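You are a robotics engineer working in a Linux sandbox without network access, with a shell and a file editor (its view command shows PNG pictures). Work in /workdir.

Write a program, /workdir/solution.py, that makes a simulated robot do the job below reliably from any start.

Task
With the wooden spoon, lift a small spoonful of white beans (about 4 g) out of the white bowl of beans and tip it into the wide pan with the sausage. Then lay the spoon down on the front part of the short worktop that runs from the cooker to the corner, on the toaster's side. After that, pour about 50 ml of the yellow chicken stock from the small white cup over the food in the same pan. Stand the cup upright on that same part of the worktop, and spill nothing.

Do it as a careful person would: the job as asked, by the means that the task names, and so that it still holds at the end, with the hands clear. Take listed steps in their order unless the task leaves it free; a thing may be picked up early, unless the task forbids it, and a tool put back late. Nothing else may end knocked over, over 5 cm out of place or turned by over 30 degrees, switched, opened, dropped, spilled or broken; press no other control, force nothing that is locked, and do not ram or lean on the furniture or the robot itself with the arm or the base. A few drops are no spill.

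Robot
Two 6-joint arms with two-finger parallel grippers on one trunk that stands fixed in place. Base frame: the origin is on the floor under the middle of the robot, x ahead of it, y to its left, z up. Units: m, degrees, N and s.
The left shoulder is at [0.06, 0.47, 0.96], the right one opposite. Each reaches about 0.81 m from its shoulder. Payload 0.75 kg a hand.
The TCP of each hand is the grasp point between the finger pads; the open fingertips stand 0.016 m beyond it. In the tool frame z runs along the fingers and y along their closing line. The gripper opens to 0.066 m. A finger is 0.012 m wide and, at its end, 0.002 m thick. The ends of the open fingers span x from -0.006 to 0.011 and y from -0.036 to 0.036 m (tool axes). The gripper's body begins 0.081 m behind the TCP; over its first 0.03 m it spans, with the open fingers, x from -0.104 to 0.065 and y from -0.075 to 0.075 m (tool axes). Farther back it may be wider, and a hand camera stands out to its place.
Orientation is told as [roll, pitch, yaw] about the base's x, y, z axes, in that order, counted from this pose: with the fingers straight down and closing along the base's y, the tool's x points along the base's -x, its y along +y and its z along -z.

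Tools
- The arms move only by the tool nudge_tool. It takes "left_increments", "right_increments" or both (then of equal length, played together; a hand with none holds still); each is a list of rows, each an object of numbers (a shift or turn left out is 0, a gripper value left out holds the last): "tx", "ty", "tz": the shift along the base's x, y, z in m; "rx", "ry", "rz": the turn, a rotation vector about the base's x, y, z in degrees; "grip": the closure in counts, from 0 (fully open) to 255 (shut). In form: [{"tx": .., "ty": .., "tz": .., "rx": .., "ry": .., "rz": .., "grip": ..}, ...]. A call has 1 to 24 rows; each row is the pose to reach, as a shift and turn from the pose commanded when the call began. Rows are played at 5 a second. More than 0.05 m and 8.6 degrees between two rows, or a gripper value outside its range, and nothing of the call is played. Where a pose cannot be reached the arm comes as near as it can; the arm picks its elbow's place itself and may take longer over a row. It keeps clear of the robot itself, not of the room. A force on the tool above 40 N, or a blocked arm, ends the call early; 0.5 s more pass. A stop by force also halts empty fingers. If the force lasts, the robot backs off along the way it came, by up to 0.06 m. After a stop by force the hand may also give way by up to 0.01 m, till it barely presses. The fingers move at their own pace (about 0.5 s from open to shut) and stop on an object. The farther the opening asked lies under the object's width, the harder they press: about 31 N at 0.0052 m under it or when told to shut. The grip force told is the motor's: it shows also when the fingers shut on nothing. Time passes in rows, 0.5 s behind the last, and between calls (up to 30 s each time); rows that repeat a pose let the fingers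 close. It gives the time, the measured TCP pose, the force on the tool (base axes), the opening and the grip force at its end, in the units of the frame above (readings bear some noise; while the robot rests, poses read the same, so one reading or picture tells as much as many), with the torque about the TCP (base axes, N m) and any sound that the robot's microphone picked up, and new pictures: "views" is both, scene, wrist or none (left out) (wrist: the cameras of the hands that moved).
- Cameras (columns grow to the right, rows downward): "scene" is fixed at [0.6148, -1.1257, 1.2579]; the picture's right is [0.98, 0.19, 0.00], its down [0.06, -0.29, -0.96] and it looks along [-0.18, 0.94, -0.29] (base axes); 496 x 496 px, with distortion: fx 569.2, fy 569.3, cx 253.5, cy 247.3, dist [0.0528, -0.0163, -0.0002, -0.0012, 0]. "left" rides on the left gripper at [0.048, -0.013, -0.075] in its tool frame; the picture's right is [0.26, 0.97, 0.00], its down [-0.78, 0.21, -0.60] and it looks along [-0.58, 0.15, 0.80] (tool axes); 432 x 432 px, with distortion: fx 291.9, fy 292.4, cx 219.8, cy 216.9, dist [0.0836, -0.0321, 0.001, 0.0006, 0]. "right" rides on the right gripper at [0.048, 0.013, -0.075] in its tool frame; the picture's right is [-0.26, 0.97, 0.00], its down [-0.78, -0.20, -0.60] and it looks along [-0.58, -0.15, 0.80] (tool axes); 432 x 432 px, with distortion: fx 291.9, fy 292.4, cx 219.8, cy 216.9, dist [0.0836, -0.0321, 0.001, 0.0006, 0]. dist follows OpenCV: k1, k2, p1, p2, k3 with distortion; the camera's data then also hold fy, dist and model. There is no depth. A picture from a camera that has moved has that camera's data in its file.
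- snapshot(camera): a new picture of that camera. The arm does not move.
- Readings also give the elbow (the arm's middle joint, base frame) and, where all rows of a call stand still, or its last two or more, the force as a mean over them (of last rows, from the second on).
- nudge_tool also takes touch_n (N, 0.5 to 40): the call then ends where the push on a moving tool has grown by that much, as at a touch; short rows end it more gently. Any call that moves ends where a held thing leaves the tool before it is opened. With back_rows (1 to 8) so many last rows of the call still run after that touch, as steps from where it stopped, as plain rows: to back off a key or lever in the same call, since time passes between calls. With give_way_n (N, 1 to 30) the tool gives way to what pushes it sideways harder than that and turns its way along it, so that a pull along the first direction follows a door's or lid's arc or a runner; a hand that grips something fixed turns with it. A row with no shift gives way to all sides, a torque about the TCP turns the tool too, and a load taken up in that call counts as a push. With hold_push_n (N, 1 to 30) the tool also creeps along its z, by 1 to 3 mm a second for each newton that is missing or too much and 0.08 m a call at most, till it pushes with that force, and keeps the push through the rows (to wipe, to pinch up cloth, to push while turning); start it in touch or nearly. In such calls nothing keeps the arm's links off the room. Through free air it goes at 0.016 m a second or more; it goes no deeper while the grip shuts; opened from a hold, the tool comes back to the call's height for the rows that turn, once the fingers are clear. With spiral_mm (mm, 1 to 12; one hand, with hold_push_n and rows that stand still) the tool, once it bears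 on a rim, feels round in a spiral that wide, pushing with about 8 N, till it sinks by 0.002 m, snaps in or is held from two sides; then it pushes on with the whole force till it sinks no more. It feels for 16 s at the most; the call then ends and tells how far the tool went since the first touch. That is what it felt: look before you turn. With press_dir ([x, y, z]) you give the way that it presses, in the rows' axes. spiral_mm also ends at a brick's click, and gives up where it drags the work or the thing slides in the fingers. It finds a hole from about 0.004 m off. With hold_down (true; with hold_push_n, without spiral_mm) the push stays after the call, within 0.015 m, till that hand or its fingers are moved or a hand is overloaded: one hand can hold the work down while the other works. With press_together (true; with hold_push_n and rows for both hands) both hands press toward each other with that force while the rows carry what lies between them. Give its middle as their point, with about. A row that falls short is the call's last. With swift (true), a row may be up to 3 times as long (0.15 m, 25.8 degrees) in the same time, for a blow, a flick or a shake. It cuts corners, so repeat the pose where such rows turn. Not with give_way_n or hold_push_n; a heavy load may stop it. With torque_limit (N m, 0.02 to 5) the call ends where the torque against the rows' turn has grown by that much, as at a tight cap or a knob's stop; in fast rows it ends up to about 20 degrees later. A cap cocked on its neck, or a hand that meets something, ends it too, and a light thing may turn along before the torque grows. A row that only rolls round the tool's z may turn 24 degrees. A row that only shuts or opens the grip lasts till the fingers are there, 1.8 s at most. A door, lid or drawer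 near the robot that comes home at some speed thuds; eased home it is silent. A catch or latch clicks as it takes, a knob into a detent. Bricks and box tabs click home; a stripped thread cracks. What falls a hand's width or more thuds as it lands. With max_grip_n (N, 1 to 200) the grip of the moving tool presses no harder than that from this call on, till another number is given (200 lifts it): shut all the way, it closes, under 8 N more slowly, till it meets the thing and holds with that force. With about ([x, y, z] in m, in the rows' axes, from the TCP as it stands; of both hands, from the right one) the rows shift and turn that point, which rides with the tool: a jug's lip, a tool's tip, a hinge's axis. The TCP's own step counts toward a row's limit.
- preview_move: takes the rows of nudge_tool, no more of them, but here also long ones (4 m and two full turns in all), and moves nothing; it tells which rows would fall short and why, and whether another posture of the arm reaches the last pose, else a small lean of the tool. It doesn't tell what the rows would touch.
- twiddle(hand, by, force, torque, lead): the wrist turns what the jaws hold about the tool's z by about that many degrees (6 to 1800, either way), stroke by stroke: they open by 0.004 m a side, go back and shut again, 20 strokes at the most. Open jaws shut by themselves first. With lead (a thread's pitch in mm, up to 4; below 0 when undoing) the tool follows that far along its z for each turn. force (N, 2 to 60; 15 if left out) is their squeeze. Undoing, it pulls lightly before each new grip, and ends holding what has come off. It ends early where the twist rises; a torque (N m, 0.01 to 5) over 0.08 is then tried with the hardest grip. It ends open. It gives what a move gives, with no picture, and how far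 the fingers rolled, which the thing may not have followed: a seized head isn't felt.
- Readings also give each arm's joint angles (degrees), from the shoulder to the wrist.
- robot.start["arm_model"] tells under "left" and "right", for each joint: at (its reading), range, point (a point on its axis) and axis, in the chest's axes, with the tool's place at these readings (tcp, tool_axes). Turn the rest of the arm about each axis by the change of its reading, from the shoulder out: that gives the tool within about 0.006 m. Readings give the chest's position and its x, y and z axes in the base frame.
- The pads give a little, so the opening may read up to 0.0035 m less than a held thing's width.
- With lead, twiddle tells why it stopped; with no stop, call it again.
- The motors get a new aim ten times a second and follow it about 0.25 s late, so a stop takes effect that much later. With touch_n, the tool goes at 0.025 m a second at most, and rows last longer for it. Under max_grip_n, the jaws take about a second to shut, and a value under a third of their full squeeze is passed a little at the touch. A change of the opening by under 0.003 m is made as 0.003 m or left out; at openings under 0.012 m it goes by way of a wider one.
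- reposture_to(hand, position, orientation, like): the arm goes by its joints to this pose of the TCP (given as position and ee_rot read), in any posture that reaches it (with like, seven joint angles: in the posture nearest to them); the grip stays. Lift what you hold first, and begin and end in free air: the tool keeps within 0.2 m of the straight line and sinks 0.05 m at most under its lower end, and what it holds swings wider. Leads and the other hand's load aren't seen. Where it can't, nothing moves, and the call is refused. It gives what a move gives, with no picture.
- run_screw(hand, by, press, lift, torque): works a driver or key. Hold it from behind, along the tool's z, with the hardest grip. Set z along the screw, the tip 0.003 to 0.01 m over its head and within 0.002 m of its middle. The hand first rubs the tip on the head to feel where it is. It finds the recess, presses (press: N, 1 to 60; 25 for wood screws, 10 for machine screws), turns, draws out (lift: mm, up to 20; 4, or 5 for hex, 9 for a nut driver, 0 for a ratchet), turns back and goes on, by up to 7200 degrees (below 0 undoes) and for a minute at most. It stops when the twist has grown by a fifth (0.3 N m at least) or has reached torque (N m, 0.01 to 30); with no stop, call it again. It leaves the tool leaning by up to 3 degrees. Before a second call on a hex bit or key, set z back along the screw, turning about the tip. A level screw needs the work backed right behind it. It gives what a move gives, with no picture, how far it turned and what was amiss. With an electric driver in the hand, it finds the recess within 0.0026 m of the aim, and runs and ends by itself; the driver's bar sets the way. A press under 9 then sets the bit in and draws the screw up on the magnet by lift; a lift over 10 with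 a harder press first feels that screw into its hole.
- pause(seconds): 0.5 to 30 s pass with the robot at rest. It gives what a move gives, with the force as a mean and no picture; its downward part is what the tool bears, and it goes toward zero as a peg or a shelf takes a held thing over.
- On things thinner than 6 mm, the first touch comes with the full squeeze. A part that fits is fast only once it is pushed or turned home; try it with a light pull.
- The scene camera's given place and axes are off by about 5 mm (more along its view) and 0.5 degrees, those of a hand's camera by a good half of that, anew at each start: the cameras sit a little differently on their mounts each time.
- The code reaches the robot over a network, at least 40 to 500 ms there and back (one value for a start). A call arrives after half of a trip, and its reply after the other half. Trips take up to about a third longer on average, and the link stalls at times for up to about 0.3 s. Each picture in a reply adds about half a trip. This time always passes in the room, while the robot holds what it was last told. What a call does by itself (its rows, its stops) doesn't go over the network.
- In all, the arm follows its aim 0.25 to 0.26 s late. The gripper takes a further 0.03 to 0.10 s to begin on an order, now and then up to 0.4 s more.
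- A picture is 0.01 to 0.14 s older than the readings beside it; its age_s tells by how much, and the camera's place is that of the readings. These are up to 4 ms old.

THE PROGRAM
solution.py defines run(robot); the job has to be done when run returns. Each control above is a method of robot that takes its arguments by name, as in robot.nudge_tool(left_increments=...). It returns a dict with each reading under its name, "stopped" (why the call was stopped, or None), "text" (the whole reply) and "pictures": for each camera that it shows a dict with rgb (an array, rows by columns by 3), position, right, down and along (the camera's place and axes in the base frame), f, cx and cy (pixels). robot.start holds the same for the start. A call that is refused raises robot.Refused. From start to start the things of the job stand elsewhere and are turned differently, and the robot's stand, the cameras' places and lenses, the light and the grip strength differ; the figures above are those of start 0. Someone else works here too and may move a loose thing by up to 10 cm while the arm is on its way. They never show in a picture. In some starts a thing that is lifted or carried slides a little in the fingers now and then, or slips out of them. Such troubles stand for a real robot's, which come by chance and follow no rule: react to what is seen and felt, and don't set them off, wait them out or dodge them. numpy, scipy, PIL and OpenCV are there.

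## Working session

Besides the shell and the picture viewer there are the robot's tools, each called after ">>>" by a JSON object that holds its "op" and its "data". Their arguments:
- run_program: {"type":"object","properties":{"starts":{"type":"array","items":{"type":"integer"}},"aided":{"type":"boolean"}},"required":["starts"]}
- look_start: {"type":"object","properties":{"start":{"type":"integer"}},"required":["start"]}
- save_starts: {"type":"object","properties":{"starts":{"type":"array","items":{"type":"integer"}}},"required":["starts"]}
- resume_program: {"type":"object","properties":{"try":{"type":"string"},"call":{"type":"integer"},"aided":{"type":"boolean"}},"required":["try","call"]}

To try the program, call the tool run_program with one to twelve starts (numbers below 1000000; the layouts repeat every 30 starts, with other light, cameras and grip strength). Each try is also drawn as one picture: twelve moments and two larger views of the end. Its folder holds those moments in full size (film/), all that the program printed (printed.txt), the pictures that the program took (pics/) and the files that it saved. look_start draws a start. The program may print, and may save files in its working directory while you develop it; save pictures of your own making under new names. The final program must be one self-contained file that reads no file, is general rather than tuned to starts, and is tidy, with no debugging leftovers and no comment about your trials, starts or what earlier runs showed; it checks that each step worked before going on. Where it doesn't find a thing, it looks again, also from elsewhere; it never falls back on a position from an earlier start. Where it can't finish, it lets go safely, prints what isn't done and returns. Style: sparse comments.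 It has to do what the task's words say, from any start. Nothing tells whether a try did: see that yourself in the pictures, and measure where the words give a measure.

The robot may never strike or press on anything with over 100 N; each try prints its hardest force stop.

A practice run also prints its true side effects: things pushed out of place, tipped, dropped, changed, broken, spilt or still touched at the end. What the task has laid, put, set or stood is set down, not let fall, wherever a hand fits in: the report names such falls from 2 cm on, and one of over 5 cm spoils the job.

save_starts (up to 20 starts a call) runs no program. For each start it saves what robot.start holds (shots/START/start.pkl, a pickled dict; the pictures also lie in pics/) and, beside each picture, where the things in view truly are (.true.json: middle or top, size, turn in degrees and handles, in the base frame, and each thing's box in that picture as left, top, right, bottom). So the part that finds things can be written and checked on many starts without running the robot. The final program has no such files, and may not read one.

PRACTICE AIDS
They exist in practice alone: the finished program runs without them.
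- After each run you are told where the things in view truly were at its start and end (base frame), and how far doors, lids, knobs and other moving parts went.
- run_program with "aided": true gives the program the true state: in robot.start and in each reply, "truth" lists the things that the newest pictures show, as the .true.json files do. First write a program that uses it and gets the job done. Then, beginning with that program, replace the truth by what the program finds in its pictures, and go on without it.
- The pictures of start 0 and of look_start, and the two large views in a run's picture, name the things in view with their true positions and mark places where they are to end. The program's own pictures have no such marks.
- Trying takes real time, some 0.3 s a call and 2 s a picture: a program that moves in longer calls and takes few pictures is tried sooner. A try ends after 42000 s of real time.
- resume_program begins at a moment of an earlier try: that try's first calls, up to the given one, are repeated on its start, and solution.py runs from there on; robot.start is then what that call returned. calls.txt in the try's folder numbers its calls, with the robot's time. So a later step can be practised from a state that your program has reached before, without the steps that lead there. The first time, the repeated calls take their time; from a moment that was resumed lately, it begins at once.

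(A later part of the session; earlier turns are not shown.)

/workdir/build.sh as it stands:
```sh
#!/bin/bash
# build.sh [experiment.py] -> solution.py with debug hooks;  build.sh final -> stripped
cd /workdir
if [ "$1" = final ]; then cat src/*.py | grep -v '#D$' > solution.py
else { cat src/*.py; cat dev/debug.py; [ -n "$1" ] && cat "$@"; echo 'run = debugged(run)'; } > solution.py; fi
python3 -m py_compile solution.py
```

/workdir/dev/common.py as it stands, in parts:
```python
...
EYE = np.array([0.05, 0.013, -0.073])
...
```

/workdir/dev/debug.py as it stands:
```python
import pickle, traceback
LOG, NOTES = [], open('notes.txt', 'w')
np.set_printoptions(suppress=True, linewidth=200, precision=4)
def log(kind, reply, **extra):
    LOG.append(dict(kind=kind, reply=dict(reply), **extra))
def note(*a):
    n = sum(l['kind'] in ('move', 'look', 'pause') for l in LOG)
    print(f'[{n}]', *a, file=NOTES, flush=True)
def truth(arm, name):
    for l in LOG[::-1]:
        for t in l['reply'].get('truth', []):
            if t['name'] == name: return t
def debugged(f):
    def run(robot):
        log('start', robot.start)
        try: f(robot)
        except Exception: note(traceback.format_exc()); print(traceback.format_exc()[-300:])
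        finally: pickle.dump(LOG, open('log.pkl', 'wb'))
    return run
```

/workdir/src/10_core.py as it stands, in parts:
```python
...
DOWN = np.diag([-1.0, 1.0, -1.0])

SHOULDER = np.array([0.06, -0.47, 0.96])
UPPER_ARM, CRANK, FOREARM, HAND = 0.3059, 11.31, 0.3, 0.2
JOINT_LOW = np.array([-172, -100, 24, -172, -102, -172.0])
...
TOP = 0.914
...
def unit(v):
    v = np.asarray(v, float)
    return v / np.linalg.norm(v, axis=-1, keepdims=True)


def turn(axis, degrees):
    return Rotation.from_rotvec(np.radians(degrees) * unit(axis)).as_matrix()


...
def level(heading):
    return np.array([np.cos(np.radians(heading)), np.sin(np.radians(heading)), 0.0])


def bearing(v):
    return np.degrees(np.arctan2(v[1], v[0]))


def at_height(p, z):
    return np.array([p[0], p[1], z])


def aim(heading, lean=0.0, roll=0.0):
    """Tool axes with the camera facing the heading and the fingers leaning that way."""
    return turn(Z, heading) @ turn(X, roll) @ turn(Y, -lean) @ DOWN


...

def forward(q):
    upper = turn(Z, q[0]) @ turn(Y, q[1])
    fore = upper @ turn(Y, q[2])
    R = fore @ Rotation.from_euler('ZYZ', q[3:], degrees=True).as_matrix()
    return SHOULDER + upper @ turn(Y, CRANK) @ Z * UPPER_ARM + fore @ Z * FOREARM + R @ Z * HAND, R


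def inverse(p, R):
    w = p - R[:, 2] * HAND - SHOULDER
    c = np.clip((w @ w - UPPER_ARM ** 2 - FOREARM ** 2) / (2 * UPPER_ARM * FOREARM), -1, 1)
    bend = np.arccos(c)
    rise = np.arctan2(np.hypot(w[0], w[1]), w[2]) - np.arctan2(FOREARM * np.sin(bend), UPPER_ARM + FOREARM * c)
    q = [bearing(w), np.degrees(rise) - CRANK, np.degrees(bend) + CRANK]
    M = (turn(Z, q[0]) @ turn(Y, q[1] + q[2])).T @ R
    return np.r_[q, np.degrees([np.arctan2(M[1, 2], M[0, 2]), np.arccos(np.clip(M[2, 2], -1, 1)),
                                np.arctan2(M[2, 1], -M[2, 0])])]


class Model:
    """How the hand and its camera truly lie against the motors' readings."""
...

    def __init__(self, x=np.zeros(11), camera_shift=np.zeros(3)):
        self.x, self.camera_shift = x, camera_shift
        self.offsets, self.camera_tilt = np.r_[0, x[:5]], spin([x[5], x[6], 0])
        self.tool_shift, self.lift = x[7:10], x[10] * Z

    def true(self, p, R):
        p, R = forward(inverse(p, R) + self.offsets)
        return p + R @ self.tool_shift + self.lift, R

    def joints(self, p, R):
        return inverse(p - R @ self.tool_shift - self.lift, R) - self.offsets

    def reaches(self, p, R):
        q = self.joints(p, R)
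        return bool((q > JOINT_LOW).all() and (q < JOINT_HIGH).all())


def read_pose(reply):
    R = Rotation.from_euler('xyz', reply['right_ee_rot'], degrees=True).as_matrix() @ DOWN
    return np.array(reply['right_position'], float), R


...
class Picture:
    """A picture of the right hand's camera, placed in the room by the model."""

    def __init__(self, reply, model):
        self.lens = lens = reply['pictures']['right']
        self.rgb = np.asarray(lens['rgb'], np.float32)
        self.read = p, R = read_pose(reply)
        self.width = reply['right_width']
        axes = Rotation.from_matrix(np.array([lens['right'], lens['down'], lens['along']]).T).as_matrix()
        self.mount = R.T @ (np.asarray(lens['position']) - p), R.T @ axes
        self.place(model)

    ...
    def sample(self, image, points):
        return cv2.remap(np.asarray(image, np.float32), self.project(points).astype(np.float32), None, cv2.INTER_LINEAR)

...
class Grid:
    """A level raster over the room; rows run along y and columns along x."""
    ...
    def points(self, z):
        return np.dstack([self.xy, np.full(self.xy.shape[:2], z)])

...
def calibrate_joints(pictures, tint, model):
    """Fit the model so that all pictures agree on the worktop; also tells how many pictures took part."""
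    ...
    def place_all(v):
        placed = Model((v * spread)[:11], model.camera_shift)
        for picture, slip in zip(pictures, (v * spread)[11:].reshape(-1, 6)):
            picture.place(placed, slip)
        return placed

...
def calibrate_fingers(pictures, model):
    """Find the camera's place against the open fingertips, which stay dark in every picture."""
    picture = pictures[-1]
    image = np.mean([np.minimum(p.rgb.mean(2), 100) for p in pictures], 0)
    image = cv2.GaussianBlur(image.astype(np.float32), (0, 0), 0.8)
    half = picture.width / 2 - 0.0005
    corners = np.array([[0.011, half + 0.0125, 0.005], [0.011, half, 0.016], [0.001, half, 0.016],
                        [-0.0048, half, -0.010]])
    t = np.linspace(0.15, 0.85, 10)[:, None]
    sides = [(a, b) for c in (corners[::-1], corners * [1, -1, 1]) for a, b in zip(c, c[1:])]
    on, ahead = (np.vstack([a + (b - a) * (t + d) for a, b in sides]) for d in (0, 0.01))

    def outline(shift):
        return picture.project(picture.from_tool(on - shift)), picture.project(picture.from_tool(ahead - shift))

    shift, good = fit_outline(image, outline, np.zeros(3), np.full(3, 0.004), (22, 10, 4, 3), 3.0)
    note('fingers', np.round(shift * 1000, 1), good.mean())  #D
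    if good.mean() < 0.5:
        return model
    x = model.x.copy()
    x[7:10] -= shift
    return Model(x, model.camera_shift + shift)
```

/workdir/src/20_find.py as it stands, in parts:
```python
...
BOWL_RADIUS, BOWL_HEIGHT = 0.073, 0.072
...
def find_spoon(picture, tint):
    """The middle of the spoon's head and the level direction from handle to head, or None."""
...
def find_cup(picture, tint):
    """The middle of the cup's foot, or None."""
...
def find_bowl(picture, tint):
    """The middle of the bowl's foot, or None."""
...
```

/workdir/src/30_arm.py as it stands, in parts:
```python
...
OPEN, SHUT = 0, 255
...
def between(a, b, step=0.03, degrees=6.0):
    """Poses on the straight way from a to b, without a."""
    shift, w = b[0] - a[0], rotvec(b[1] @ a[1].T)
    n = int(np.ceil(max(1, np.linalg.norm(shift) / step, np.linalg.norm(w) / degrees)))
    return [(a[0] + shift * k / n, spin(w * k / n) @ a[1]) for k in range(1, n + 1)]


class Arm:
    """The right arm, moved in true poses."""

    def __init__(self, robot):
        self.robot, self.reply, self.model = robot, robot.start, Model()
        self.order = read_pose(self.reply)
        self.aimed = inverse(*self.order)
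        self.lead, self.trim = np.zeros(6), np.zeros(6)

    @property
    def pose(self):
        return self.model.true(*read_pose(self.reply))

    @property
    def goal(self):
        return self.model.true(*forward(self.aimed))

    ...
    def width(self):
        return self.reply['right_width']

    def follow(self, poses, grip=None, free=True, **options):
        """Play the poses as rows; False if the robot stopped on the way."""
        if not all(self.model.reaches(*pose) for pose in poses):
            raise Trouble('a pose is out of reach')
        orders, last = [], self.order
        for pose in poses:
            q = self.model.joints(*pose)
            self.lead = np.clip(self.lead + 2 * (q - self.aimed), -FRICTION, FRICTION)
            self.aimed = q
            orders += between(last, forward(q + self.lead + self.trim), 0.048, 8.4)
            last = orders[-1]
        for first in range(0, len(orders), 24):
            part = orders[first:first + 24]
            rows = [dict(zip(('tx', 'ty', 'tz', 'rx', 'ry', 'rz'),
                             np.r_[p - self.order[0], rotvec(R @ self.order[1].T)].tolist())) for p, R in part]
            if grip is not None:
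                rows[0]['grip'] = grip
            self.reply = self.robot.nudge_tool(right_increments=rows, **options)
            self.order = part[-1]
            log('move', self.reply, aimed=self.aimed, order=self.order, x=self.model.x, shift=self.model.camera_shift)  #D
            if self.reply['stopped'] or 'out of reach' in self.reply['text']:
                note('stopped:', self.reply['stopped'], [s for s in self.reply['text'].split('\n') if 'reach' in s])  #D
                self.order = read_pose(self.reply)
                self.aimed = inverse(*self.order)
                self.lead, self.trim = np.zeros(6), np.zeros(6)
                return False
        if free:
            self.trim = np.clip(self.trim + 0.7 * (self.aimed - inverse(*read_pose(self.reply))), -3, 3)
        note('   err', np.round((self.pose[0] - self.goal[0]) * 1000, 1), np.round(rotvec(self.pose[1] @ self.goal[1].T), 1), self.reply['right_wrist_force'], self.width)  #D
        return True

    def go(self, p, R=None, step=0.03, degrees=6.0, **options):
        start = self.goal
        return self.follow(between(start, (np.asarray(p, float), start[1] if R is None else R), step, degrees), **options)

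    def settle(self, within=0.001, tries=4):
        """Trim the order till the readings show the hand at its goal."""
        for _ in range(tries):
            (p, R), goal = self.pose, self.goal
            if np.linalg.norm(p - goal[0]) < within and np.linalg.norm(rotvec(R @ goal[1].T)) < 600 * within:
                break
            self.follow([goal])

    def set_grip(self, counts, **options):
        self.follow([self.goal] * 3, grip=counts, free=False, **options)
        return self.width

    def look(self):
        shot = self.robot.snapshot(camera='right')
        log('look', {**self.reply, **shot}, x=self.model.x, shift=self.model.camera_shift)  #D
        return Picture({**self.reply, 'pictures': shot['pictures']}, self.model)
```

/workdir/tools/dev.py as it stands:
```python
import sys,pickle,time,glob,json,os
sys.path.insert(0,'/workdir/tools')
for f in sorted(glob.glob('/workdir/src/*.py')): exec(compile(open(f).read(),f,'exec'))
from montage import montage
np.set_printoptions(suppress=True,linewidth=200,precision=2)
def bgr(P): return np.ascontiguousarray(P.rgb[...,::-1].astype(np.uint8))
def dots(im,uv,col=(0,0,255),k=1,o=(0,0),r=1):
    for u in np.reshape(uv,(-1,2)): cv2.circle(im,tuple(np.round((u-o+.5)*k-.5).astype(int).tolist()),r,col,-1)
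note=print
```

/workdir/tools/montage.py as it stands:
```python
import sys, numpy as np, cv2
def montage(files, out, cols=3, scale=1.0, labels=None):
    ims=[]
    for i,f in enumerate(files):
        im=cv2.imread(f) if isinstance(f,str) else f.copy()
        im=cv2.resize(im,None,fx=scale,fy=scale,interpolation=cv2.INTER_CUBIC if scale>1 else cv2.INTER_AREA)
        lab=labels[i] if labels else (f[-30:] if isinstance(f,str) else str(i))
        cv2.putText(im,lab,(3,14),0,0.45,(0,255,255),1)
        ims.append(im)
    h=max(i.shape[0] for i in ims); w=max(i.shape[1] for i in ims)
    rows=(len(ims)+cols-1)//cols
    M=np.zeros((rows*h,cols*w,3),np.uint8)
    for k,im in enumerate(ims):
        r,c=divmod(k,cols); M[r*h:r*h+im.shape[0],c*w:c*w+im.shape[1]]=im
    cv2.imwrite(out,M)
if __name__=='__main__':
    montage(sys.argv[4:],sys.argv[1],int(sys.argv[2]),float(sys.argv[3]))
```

```bash
cd /workdir && grep -v '   err' runs/009_start2/notes.txt | cut -c1-170; ls runs/009_start2/pics | grep png | tr '\n' ' '; python3 tools/montage.py view/a.png 5 0.8 $(ls runs/009_start2/pics/*right.png | tail -20)
```

```text
[12] fingers [-1.3  0.4 -2.3] 0.9
[12] model 7 [ 0.106  -0.3766  1.5872  1.6113 -1.417   0.0601 -0.3279 -0.0015  0.0002 -0.     -0.0009]
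[14] bowl [ 0.4746 -0.5476  0.914 ]
[16] bowl [ 0.4743 -0.548   0.914 ]
[24] TRUE grip 34.5 w 0.0092 [-0.5, 0.7, 12.4] dz -10.0 tilt 0 [0.912, 0.928] [0.351, -0.352, 0.92] 0.93
[24] off [-0.1045 -0.0007  0.0051]
[29] TRUE rim 41.6 w 0.0092 [14.4, -3.9, 12.9] dz -12.8 tilt 1 [0.983, 1.0] [0.478, -0.556, 0.991] 1.0038
[31] TRUE open 43.6 w 0.0132 [9.7, -2.0, 4.7] dz -9.2 tilt 1 [0.983, 1.0] [0.478, -0.556, 0.991] 1.0002
[37] TRUE low 49.5 w 0.0132 [-7.6, 2.0, -3.4] dz 1.2 tilt 1 [0.983, 1.0] [0.478, -0.556, 0.991] 0.9898
[39] TRUE regrip 51.4 w 0.0062 [-9.6, 1.4, -0.5] dz 1.2 tilt 1 [0.983, 1.0] [0.477, -0.556, 0.991] 0.9898
[41] TRUE up 53.2 w 0.0062 [-0.7, -0.5, -9.4] dz 1.4 tilt 1 [1.037, 1.055] [0.479, -0.558, 1.046] 1.0446
[47] TRUE scoop -0.02 0.97 48 62.0 w 0.0062 [-2.4, -1.8, 4.4] dz 18.6 tilt 49 [0.937, 1.191] [0.475, -0.662, 1.064] 1.0454
[49] TRUE scoop 0.0 0.961 40 64.1 w 0.0062 [-6.4, 1.2, 2.5] dz 16.3 tilt 40 [0.929, 1.151] [0.472, -0.656, 1.04] 1.0237
[51] TRUE scoop 0.012 0.956 32 66.2 w 0.0062 [-12.7, 2.1, -2.0] dz 13.4 tilt 32 [0.927, 1.115] [0.474, -0.655, 1.021] 1.0076
[53] TRUE scoop 0.015 0.966 22 68.3 w 0.0062 [-16.8, 3.9, -7.2] dz 9.9 tilt 23 [0.94, 1.079] [0.473, -0.66, 1.009] 0.9991
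[55] TRUE scoop 0.015 0.983 10 70.7 w 0.0062 [-17.8, 5.1, -6.8] dz 5.6 tilt 11 [0.962, 1.037] [0.473, -0.667, 1.0] 0.9944
[57] TRUE scoop 0.01 1.008 0 72.8 w 0.0062 [-18.0, 8.3, -6.1] dz 0.9 tilt 2 [0.991, 1.011] [0.473, -0.673, 1.001] 1.0001
000_left.png 000_right.png 000_scene.png 002_right.png 004_right.png 007_right.png 009_right.png 012_right.png 014_right.png 017_right.png 019_right.png 023_right.png 031_right.png 036_right.png 038_right.png 045_right.png 048_right.png 050_right.png 055_right.png 057_right.png 060_right.png 062_right.png 064_right.png 067_right.png 069_right.png 071_right.png 075_right.png 078_right.png 080_right.png 082_right.png 085_right.png 089_right.png 
```

View /workdir/view/a.png

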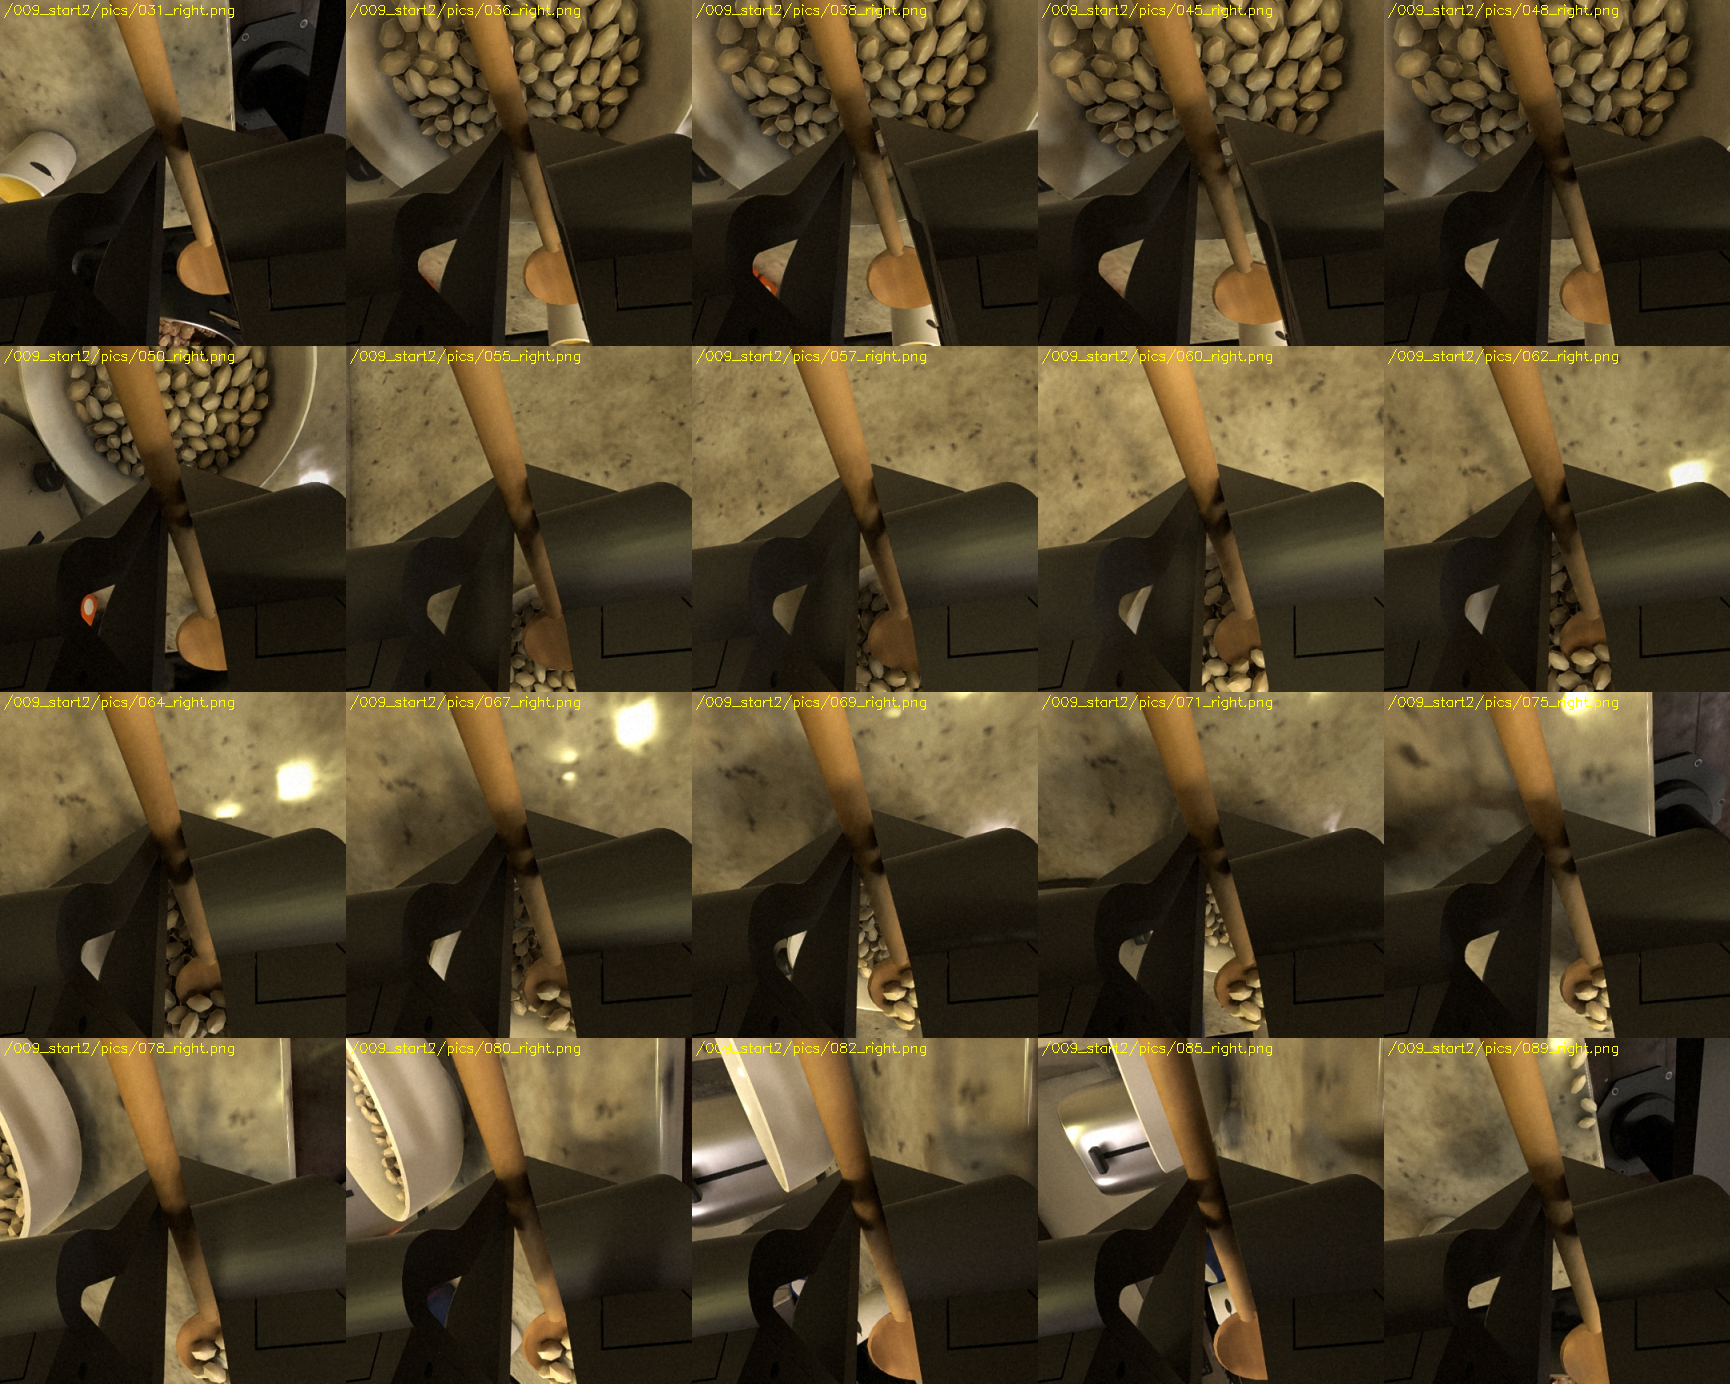

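```bash
cd /workdir && cat > view/t4.py <<'E'
exec(open('/workdir/tools/dev.py').read())
d='runs/009_start2/pics/'
ims=[cv2.imread(d+f'{n:03d}_right.png')[300:432,180:320] for n in (50,64,67,69,71,75,78,80)]
montage(ims,'view/a.png',4,2.8)
E
python3 view/t4.py; ls runs/009_start2/film
```

```text
00_0s.png
01_6s.png
02_21s.png
03_27s.png
04_39s.png
05_45s.png
06_58s.png
07_64s.png
08_79s.png
09_84s.png
10_95s.png
11_98s.png
```

View /workdir/view/a.png

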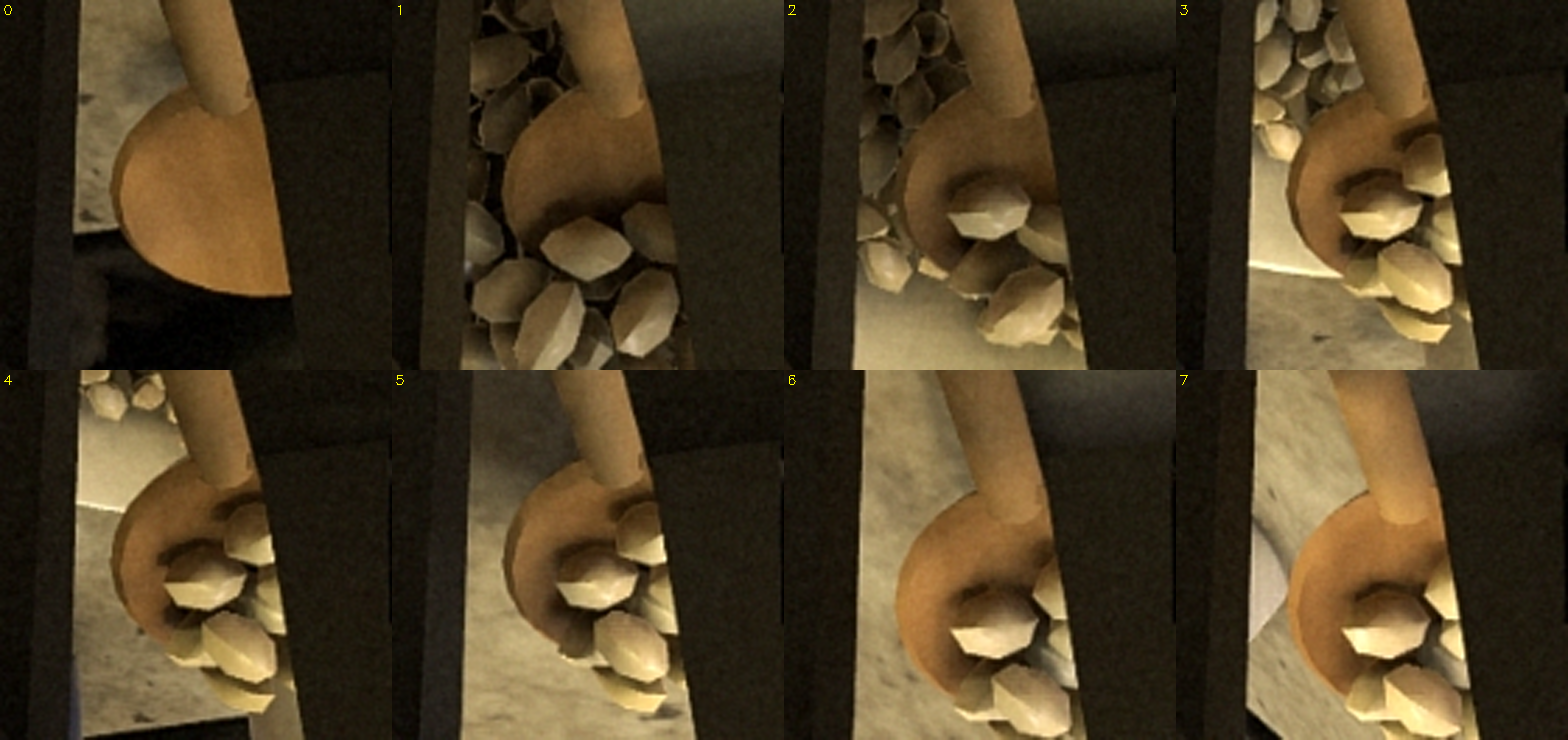

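View /workdir/runs/009_start2/film.png

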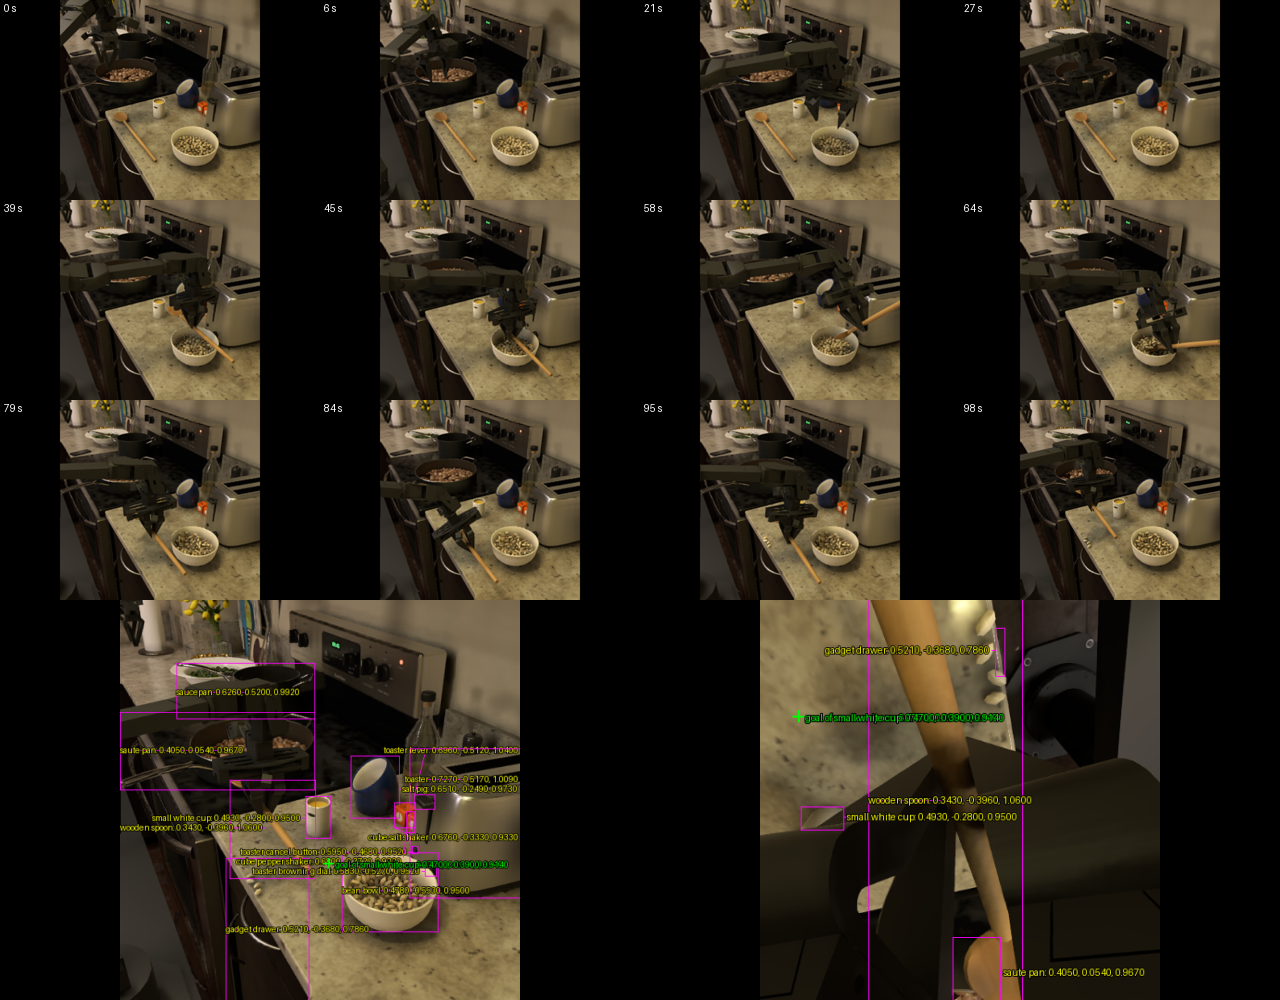

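```bash
cd /workdir && python3 - <<'E'
import re
p='src/10_core.py'; s=open(p).read()
s=s.replace("SHOULDER = np.array([0.06, -0.47, 0.96])\n","SHOULDER = {'right': np.array([0.06, -0.47, 0.96]), 'left': np.array([0.06, 0.47, 0.96])}\n")
s=s.replace("def forward(q):","def forward(side, q):").replace("return SHOULDER + upper @","return SHOULDER[side] + upper @")
s=s.replace("def inverse(p, R):\n    w = p - R[:, 2] * HAND - SHOULDER\n","def inverse(side, p, R):\n    w = p - R[:, 2] * HAND - SHOULDER[side]\n")
s=s.replace("""    def __init__(self, x=np.zeros(11), camera_shift=np.zeros(3)):
        self.x, self.camera_shift = x, camera_shift
""","""    def __init__(self, side, x=np.zeros(11), camera_shift=np.zeros(3)):
        self.side, self.x, self.camera_shift = side, x, camera_shift
""")
s=s.replace("p, R = forward(inverse(p, R) + self.offsets)","p, R = forward(self.side, inverse(self.side, p, R) + self.offsets)")
s=s.replace("return inverse(p - R @ self.tool_shift","return inverse(self.side, p - R @ self.tool_shift")
s=s.replace("""def read_pose(reply):
    R = Rotation.from_euler('xyz', reply['right_ee_rot'], degrees=True).as_matrix() @ DOWN
    return np.array(reply['right_position'], float), R
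""","""def read_pose(reply, side):
    R = Rotation.from_euler('xyz', reply[side + '_ee_rot'], degrees=True).as_matrix() @ DOWN
    return np.array(reply[side + '_position'], float), R
""")
s=s.replace('"""A picture of the right hand\'s camera, placed','"""A picture of a hand\'s camera, placed')
s=s.replace("reply['pictures']['right']","reply['pictures'][model.side]").replace("p, R = read_pose(reply)","p, R = read_pose(reply, model.side)").replace("reply['right_width']","reply[model.side + '_width']")
s=s.replace("placed = Model((v * spread)[:11]","placed = Model(model.side, (v * spread)[:11]").replace("return Model(x, model.camera_shift + shift)","return Model(model.side, x, model.camera_shift + shift)")
open(p,'w').write(s)
p='src/30_arm.py'; s=open(p).read()
s=s.replace('''"""The right arm, moved in true poses."""

    def __init__(self, robot):
        self.robot, self.reply, self.model = robot, robot.start, Model()
        self.order = read_pose(self.reply)
        self.aimed = inverse(*self.order)
        self.lead, self.trim = np.zeros(6), np.zeros(6)
''','''"""An arm, moved in true poses."""

    def __init__(self, robot, side):
        self.robot, self.side, self.reply, self.model = robot, side, robot.start, Model(side)
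        self.start_anew()

    def start_anew(self):
        self.order = self.read
        self.aimed = inverse(self.side, *self.order)
        self.lead, self.trim = np.zeros(6), np.zeros(6)

    @property
    def read(self):
        return read_pose(self.reply, self.side)
''')
s=s.replace("self.model.true(*read_pose(self.reply))","self.model.true(*self.read)").replace("forward(self.aimed)","forward(self.side, self.aimed)")
s=s.replace("self.reply['right_width']","self.reply[self.side + '_width']").replace("forward(q + self.lead","forward(self.side, q + self.lead")
s=s.replace("self.robot.nudge_tool(right_increments=rows, **options)","self.robot.nudge_tool(**{self.side + '_increments': rows}, **options)")
s=s.replace("""                self.order = read_pose(self.reply)
                self.aimed = inverse(*self.order)
                self.lead, self.trim = np.zeros(6), np.zeros(6)
""","""                self.start_anew()
""")
s=s.replace("inverse(*read_pose(self.reply))","inverse(self.side, *self.read)").replace("self.reply['right_wrist_force']","self.reply[self.side + '_wrist_force']")
s=s.replace("camera='right'","camera=self.side").replace("log('look', {**self.reply, **shot}, ","log('look', {**self.reply, **shot}, side=self.side, ").replace("log('move', self.reply, ","log('move', self.reply, side=self.side, ")
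open(p,'w').write(s)
E
cat >> tools/dev.py <<'E'
def load(run):
    return pickle.load(open(f'/workdir/runs/{run}/log.pkl','rb'))
def pic(l, model=None):
    return Picture(l['reply'], model or Model(l.get('side','right'), l['x'], l['shift']))
def looks(L, side=None, tag=None):
    return [l for l in L if l['kind']=='look' and (side is None or l.get('side','right')==side) and (tag is None or l.get('tag','').startswith(tag))]
def true_of(l, name):
    return next((t for t in l['reply'].get('truth',[]) if t['name']==name), None)
E
cat >> dev/debug.py <<'E'
def tag(name, **extra):
    LOG[-1].update(tag=name, **extra)
E
cat > view/t5.py <<'E'
exec(open('/workdir/tools/dev.py').read())
np.set_printoptions(precision=0)
M=Model('left'); EYE=np.array([0.05,-0.013,-0.073])
for head in ([0.42,-0.05,1.05],[0.42,-0.12,1.04],[0.42,-0.2,1.03],[0.40,-0.25,1.03]):
  head=np.array(head); print(head*1000)
  for dist in (0.2,0.25):
    best=[]
    for h in range(-110,-40,10):
      for off in (15,25,36,45):
        for l in range(-10,70,2):
            R=aim(h,l); d=unit(np.array([-np.tan(np.radians(off)),0.1,1])); p=head-R@(EYE+d*dist)
            if M.reaches(p,R): best.append((90-l-off,h,l,off,p*1000)); break
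    best.sort(key=lambda b:-b[0]); print('  ',dist,best[:2], [b for b in best if b[1]==-90][:1])
E
python3 view/t5.py
```

```text
[ 420.  -50. 1050.]
   0.2 [(45, -70, 30, 15, array([ 393.,    5., 1153.])), (45, -60, 30, 15, array([ 384.,   -0., 1153.]))] [(39, -90, 36, 15, array([ 414.,   21., 1146.]))]
   0.25 [(45, -70, 30, 15, array([ 377.,   37., 1188.])), (45, -60, 30, 15, array([ 362.,   28., 1188.]))] [(39, -90, 36, 15, array([ 409.,   60., 1177.]))]
[ 420. -120. 1040.]
   0.2 [(37, -70, 38, 15, array([ 389.,  -52., 1133.])), (37, -60, 38, 15, array([ 377.,  -58., 1133.]))] [(31, -90, 44, 15, array([ 414.,  -36., 1125.]))]
   0.25 [(39, -70, 36, 15, array([ 372.,  -20., 1167.])), (39, -60, 36, 15, array([ 355.,  -30., 1167.]))] [(33, -90, 42, 15, array([ 409.,    3., 1155.]))]
[ 420. -200. 1030.]
   0.2 [(27, -70, 48, 15, array([ 383., -118., 1109.])), (27, -60, 48, 15, array([ 370., -125., 1109.]))] [(21, -90, 54, 15, array([ 414., -103., 1099.]))]
   0.25 [(31, -70, 44, 15, array([ 366.,  -85., 1140.])), (31, -60, 44, 15, array([ 347.,  -96., 1140.]))] [(25, -90, 50, 15, array([ 409.,  -63., 1127.]))]
[ 400. -250. 1030.]
   0.2 [(21, -70, 54, 15, array([ 361., -161., 1099.])), (21, -60, 54, 15, array([ 346., -169., 1099.]))] [(15, -90, 60, 15, array([ 394., -146., 1088.]))]
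   0.25 [(27, -70, 48, 15, array([ 344., -128., 1131.])), (27, -60, 48, 15, array([ 323., -139., 1131.]))] [(21, -90, 54, 15, array([ 389., -106., 1117.]))]
```

```bash
cd /workdir && cat > view/t5.py <<'E'
exec(open('/workdir/tools/dev.py').read())
np.set_printoptions(precision=0)
M=Model('left'); MR=Model('right'); EYE=np.array([0.05,-0.013,-0.073])
def box(x0,x1,y0,y1,z0,z1,n=6): return np.stack(np.meshgrid(np.linspace(x0,x1,n),np.linspace(y0,y1,n),np.linspace(z0,z1,3)),-1).reshape(-1,3)
H=np.vstack([box(-.104,.065,-.075,.075,-.111,-.081,9),box(-.01,.01,-.04,.04,-.08,.016),box(-.04,.06,-.04,.04,-.22,-.11)])
from scipy.spatial.distance import cdist
for head in ([0.36,0.10,1.05],[0.36,0.05,1.05],[0.32,0.1,1.05],[0.33,0.15,1.05]):
  head=np.array(head); b=bearing(head-SHOULDER['right'])
  Rr=aim(b,20); pr=head-level(b)*0.12
  print(head*1000,b,MR.joints(pr,Rr))
  for dist in (0.2,0.25):
    best=[]
    for h in range(-130,-40,10):
      for off in (12,20,30):
        for l in range(-10,70,2):
            R=aim(h,l); d=unit(np.array([-np.tan(np.radians(off)),0.1,1])); p=head-R@(EYE+d*dist)
            gap=cdist(p+H@R.T,pr+H@Rr.T).min()
            if M.reaches(p,R) and gap>0.04: best.append((90-l-off,h,l,off,p*1000,round(gap,3),M.joints(p,R))); break
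    best.sort(key=lambda b:-b[0]); print('  ',dist,best[:2])
E
python3 view/t5.py
```

```text
[ 360.  100. 1050.] 62.24145939893998 [62. 19. 68. -0. 73.  0.]
   0.2 [(66, -110, 12, 12, array([ 360.,  118., 1171.]), np.float64(0.048), array([-45.,  29.,  25., -13., 120.,  58.])), (66, -100, 12, 12, array([ 357.,  118., 1171.]), np.float64(0.04), array([-46.,  25.,  33., -11., 115.,  49.]))]
   0.25 [(64, -90, 14, 12, array([ 349.,  143., 1215.]), np.float64(0.063), array([-44.,  24.,  24., -12., 121.,  39.])), (64, -80, 14, 12, array([ 341.,  140., 1215.]), np.float64(0.053), array([-46.,  20.,  32.,  -9., 117.,  29.]))]
[ 360.   50. 1050.] 60.01836063115067 [60. 10. 81. -0. 69.  0.]
   0.2 [(60, -90, 18, 12, array([ 354.,   79., 1168.]), np.float64(0.041), array([-48.,  25.,  34., -12., 107.,  37.])), (60, -80, 10, 20, array([ 348.,   86., 1159.]), np.float64(0.043), array([-51.,  29.,  29.,  -5., 114.,  26.]))]
   0.25 [(60, -80, 18, 12, array([ 339.,  102., 1212.]), np.float64(0.058), array([-49.,  25.,  25., -10., 114.,  26.])), (60, -70, 18, 12, array([ 331.,   97., 1212.]), np.float64(0.048), array([-52.,  21.,  31.,  -6., 111.,  15.]))]
[ 320.  100. 1050.] 65.48035731180924 [65. 16. 74. -0. 71. -0.]
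   0.2 [(72, -110, 6, 12, array([ 315.,  106., 1172.]), np.float64(0.04), array([-53.,  25.,  31.,  -6., 120.,  54.])), (70, -120, 8, 12, array([ 319.,  111., 1172.]), np.float64(0.044), array([-51.,  25.,  33.,  -9., 120.,  65.]))]
   0.25 [(68, -80, 10, 12, array([ 303.,  129., 1217.]), np.float64(0.049), array([-52.,  20.,  30.,  -5., 121.,  25.])), (68, -70, 10, 12, array([ 299.,  126., 1217.]), np.float64(0.04), array([-54.,  19.,  32.,  -3., 120.,  14.]))]
[ 330.  150. 1050.] 66.46765143909899 [66. 27. 55. -0. 77.  0.]
   0.2 [(74, -110, -4, 20, array([ 328.,  161., 1165.]), np.float64(0.042), array([-51.,  18.,  45.,   4., 119.,  61.])), (72, -120, -2, 20, array([ 332.,  165., 1165.]), np.float64(0.047), array([-49.,  16.,  47.,   2., 117.,  72.]))]
   0.25 [(70, -90, 8, 12, array([ 319.,  175., 1218.]), np.float64(0.054), array([-46.,  14.,  39.,  -6., 121.,  40.])), (70, -80, 8, 12, array([ 314.,  173., 1218.]), np.float64(0.046), array([-47.,  13.,  41.,  -5., 119.,  30.]))]
```

```bash
cd /workdir && cat >> src/20_find.py <<'E'


def bean_level(pictures, bowl):
    """The height at which two views of the beans agree best."""
    disc = Grid(-0.04, 0.04, -0.04, 0.04, 0.0008)
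    inside = np.linalg.norm(disc.xy, axis=2) < 0.04
    heights = np.arange(TOP + 0.015, TOP + BOWL_HEIGHT, 0.001)
    logs = [np.log(cv2.GaussianBlur(picture.rgb.mean(2), (0, 0), 0.8) + 6) for picture in pictures]
    scores = []
    for z in heights:
        views = [picture.sample(image, disc.points(z) + at_height(bowl, 0)) for picture, image in zip(pictures, logs)]
        scores.append(np.corrcoef([(v - cv2.GaussianBlur(v, (0, 0), 10))[inside] for v in views])[0, 1])
    note('bean level', heights[np.argmax(scores)], np.max(scores))  #D
    return heights[np.argmax(scores)] if np.max(scores) > 0.3 else None
E
cat > dev/common.py <<'E'
VIEWS = [([0.33, -0.36, 1.15], aim(0, -8)), ([0.33, -0.27, 1.10], aim(-40, 0)), ([0.36, -0.2, 1.10], aim(-70, 10)), ([0.38, -0.33, 1.12], aim(-30, -15)),
         ([0.28, -0.42, 1.07], aim(15, 10)), ([0.33, -0.55, 1.10], aim(65, 0, 10))]
def survey(arm):
    pics = [Picture(arm.reply, arm.model)]
    tint = pics[0].tint()
    for p, R in VIEWS:
        arm.go(p, R, 0.04, 8); pics.append(arm.look()); tag('survey')
    arm.model = calibrate_fingers(pics, arm.model)
    arm.model, n = calibrate_joints(pics, tint, arm.model)
    note('model', n, arm.model.x)
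    return pics, tint
def rel(arm, tag, name='wooden spoon'):
    t = truth(arm, name); p, R = arm.pose
    if t: note('TRUE', tag, arm.reply['clock'], 'w', arm.width, arm.reply['right_wrist_force'], 'dz', round((t['centre'][2] - p[2]) * 1000, 1), 'tilt', t['tilt'], t['foot_top_z'], t['centre'], round(p[2], 4))
EYE = np.array([0.05, 0.013, -0.073])
def gaze(arm, target, heading, dist, off=24, lean=-24):
    d = unit(np.array([-np.tan(np.radians(off)), -0.1, 1]))
    for l in range(lean, 60, 3):
        R = aim(heading, l); p = target - R @ (EYE + d * dist)
        if arm.model.reaches(p, R) and arm.model.reaches(p + Z * 0.01, R): return p, R
def first(f, pics, tint):
    for P in pics:
        r = f(P, tint)
        if r is not None: return r
def radial(p): return bearing(p - SHOULDER['right'])
E
cat > dev/e6.py <<'E'
def run(robot):
    arm = Arm(robot, 'right'); left = Arm(robot, 'left')
    pics, tint = survey(arm)
    head, way = first(find_spoon, pics, tint)
    bowl = first(find_bowl, pics, tint); cup = first(find_cup, pics, tint)
    note(head, way, bowl, cup)
    arm.go([0.33, -0.3, 1.15], aim(50, 30), 0.04, 8); arm.look(); tag('pan0')
    arm.go([0.36, -0.12, 1.14], aim(55, 20), 0.04, 8); arm.look(); tag('pan1')
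    arm.go([0.30, -0.05, 1.17], aim(30, 15), 0.04, 8); arm.look(); tag('pan2')
    if cup is not None:
        for h, l, dist in ((30, -24, 0.19), (-10, 5, 0.19), (0, 25, 0.2)):
            arm.go(*gaze(arm, cup + Z * 0.05, radial(cup) + h, dist, lean=l), 0.04, 8); P = arm.look(); tag('cup')
            c = find_cup(P, tint); note('cup', c); cup = cup if c is None else c
    views = []
    for h, l in ((0, 0), (40, -24), (70, -24)):
        arm.go(*gaze(arm, bowl + Z * 0.05, h, 0.22, lean=l), 0.04, 8); P = arm.look(); tag('bowl'); views.append(P)
        b = find_bowl(P, tint); note('bowl', b); bowl = bowl if b is None else b
    zb = bean_level(views[1:], bowl); bean_level(views[:2], bowl)
    R = aim(bearing(way), 0)
    lever = 0.11
    arm.go(head - way * lever + Z * 0.14, R, 0.04, 8, grip=100); arm.go(head - way * lever + Z * 0.05, R)
    head, way = find_spoon(arm.look(), tint) or (head, way); tag('spoon')
    R = aim(bearing(way), 0)
    g = at_height(head - way * lever, TOP + 0.016)
    arm.go(g + Z * 0.02, R); arm.go(g + Z * 0.008); arm.go(g + Z * 0.003); arm.go(g - Z * 0.001, free=False)
    arm.set_grip(SHUT); rel(arm, 'grip'); arm.look(); tag('shallow')
    arm.go(g + Z * 0.12); arm.look(); tag('shallow')
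    psi = 90 * np.sign(way[1])
    d = level(psi)
    g = at_height(bowl + d * 0.01 - X * 0.01, 0.986 + 0.016)
    arm.go(g + Z * 0.03, aim(psi)); arm.go(g + Z * 0.008); arm.go(g + Z * 0.001); rel(arm, 'rim')
    arm.set_grip(200)
    arm.go(g - Z * 0.013, aim(psi, 20)); arm.settle(); rel(arm, 'low'); arm.look(); tag('rim')
    arm.set_grip(SHUT); rel(arm, 'regrip')
    p, R = arm.pose
    off = R.T @ (at_height(p + d * (lever + 0.037), 0.996) - p)
    arm.go(g + Z * 0.04); rel(arm, 'up'); arm.look(); tag('empty')
    left.go([0.345, 0.135, 1.185], aim(-100, 12), 0.04, 8); left.look(); tag('back')
    def tip(p, psi, tilt, roll=0):
        R = turn(Z, psi) @ turn(Y, tilt) @ turn(X, roll) @ aim(0, 20)
        return p - R @ off, R
    def pose(u, z, tilt, roll=0): return tip(at_height(bowl + d * u, z), psi, tilt, roll)
    def path(keys, step, degrees, **o):
        poses, last = [], arm.goal
        for k in keys: poses += between(last, k, step, degrees); last = k
        arm.follow(poses, **o)
    rng = np.random.default_rng(int(abs(bowl[1]) * 1e6))
    for k in range(5):
        D = rng.uniform(0.012, 0.026); S = 0.03
        path([pose(0.035, 1.025, 0), pose(-0.02, zb + 0.02, 42)], 0.03, 6); arm.settle(0.0015, 2)
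        path([pose(0.0, zb - D, 42), pose(S, zb - D, 32), pose(S + 0.008, zb, 20), pose(S + 0.008, zb + 0.02, 10), pose(S + 0.008, 1.01, 0)], 0.005, 2.5, free=False)
        arm.look(); tag('load', D=D); rel(arm, f'scoop {D:.3f}')
        via = tip(np.array([0.43, -0.2, 1.06]), 75 if psi > 0 else 20, 0)
        station = tip(np.array([0.35, 0.10, 1.05]) + level(62) * 0.037, 62, 0)
        path([pose(S + 0.008, 1.04, 0), via, station], 0.018, 3); rel(arm, 'station')
        left.look(); tag('count', D=D); arm.look(); tag('station')
        path([via, pose(0.035, 1.04, 0), pose(0.035, 1.01, 0)], 0.018, 3); rel(arm, 'back')
        path([pose(0.02, zb + 0.02, 40), pose(0.0, zb + 0.015, 50)], 0.02, 4); arm.look(); tag('dumped')
    path([pose(0.035, 1.04, 0)], 0.03, 6)
E
./build.sh dev/common.py dev/e6.py
```

```text
(no output)
```

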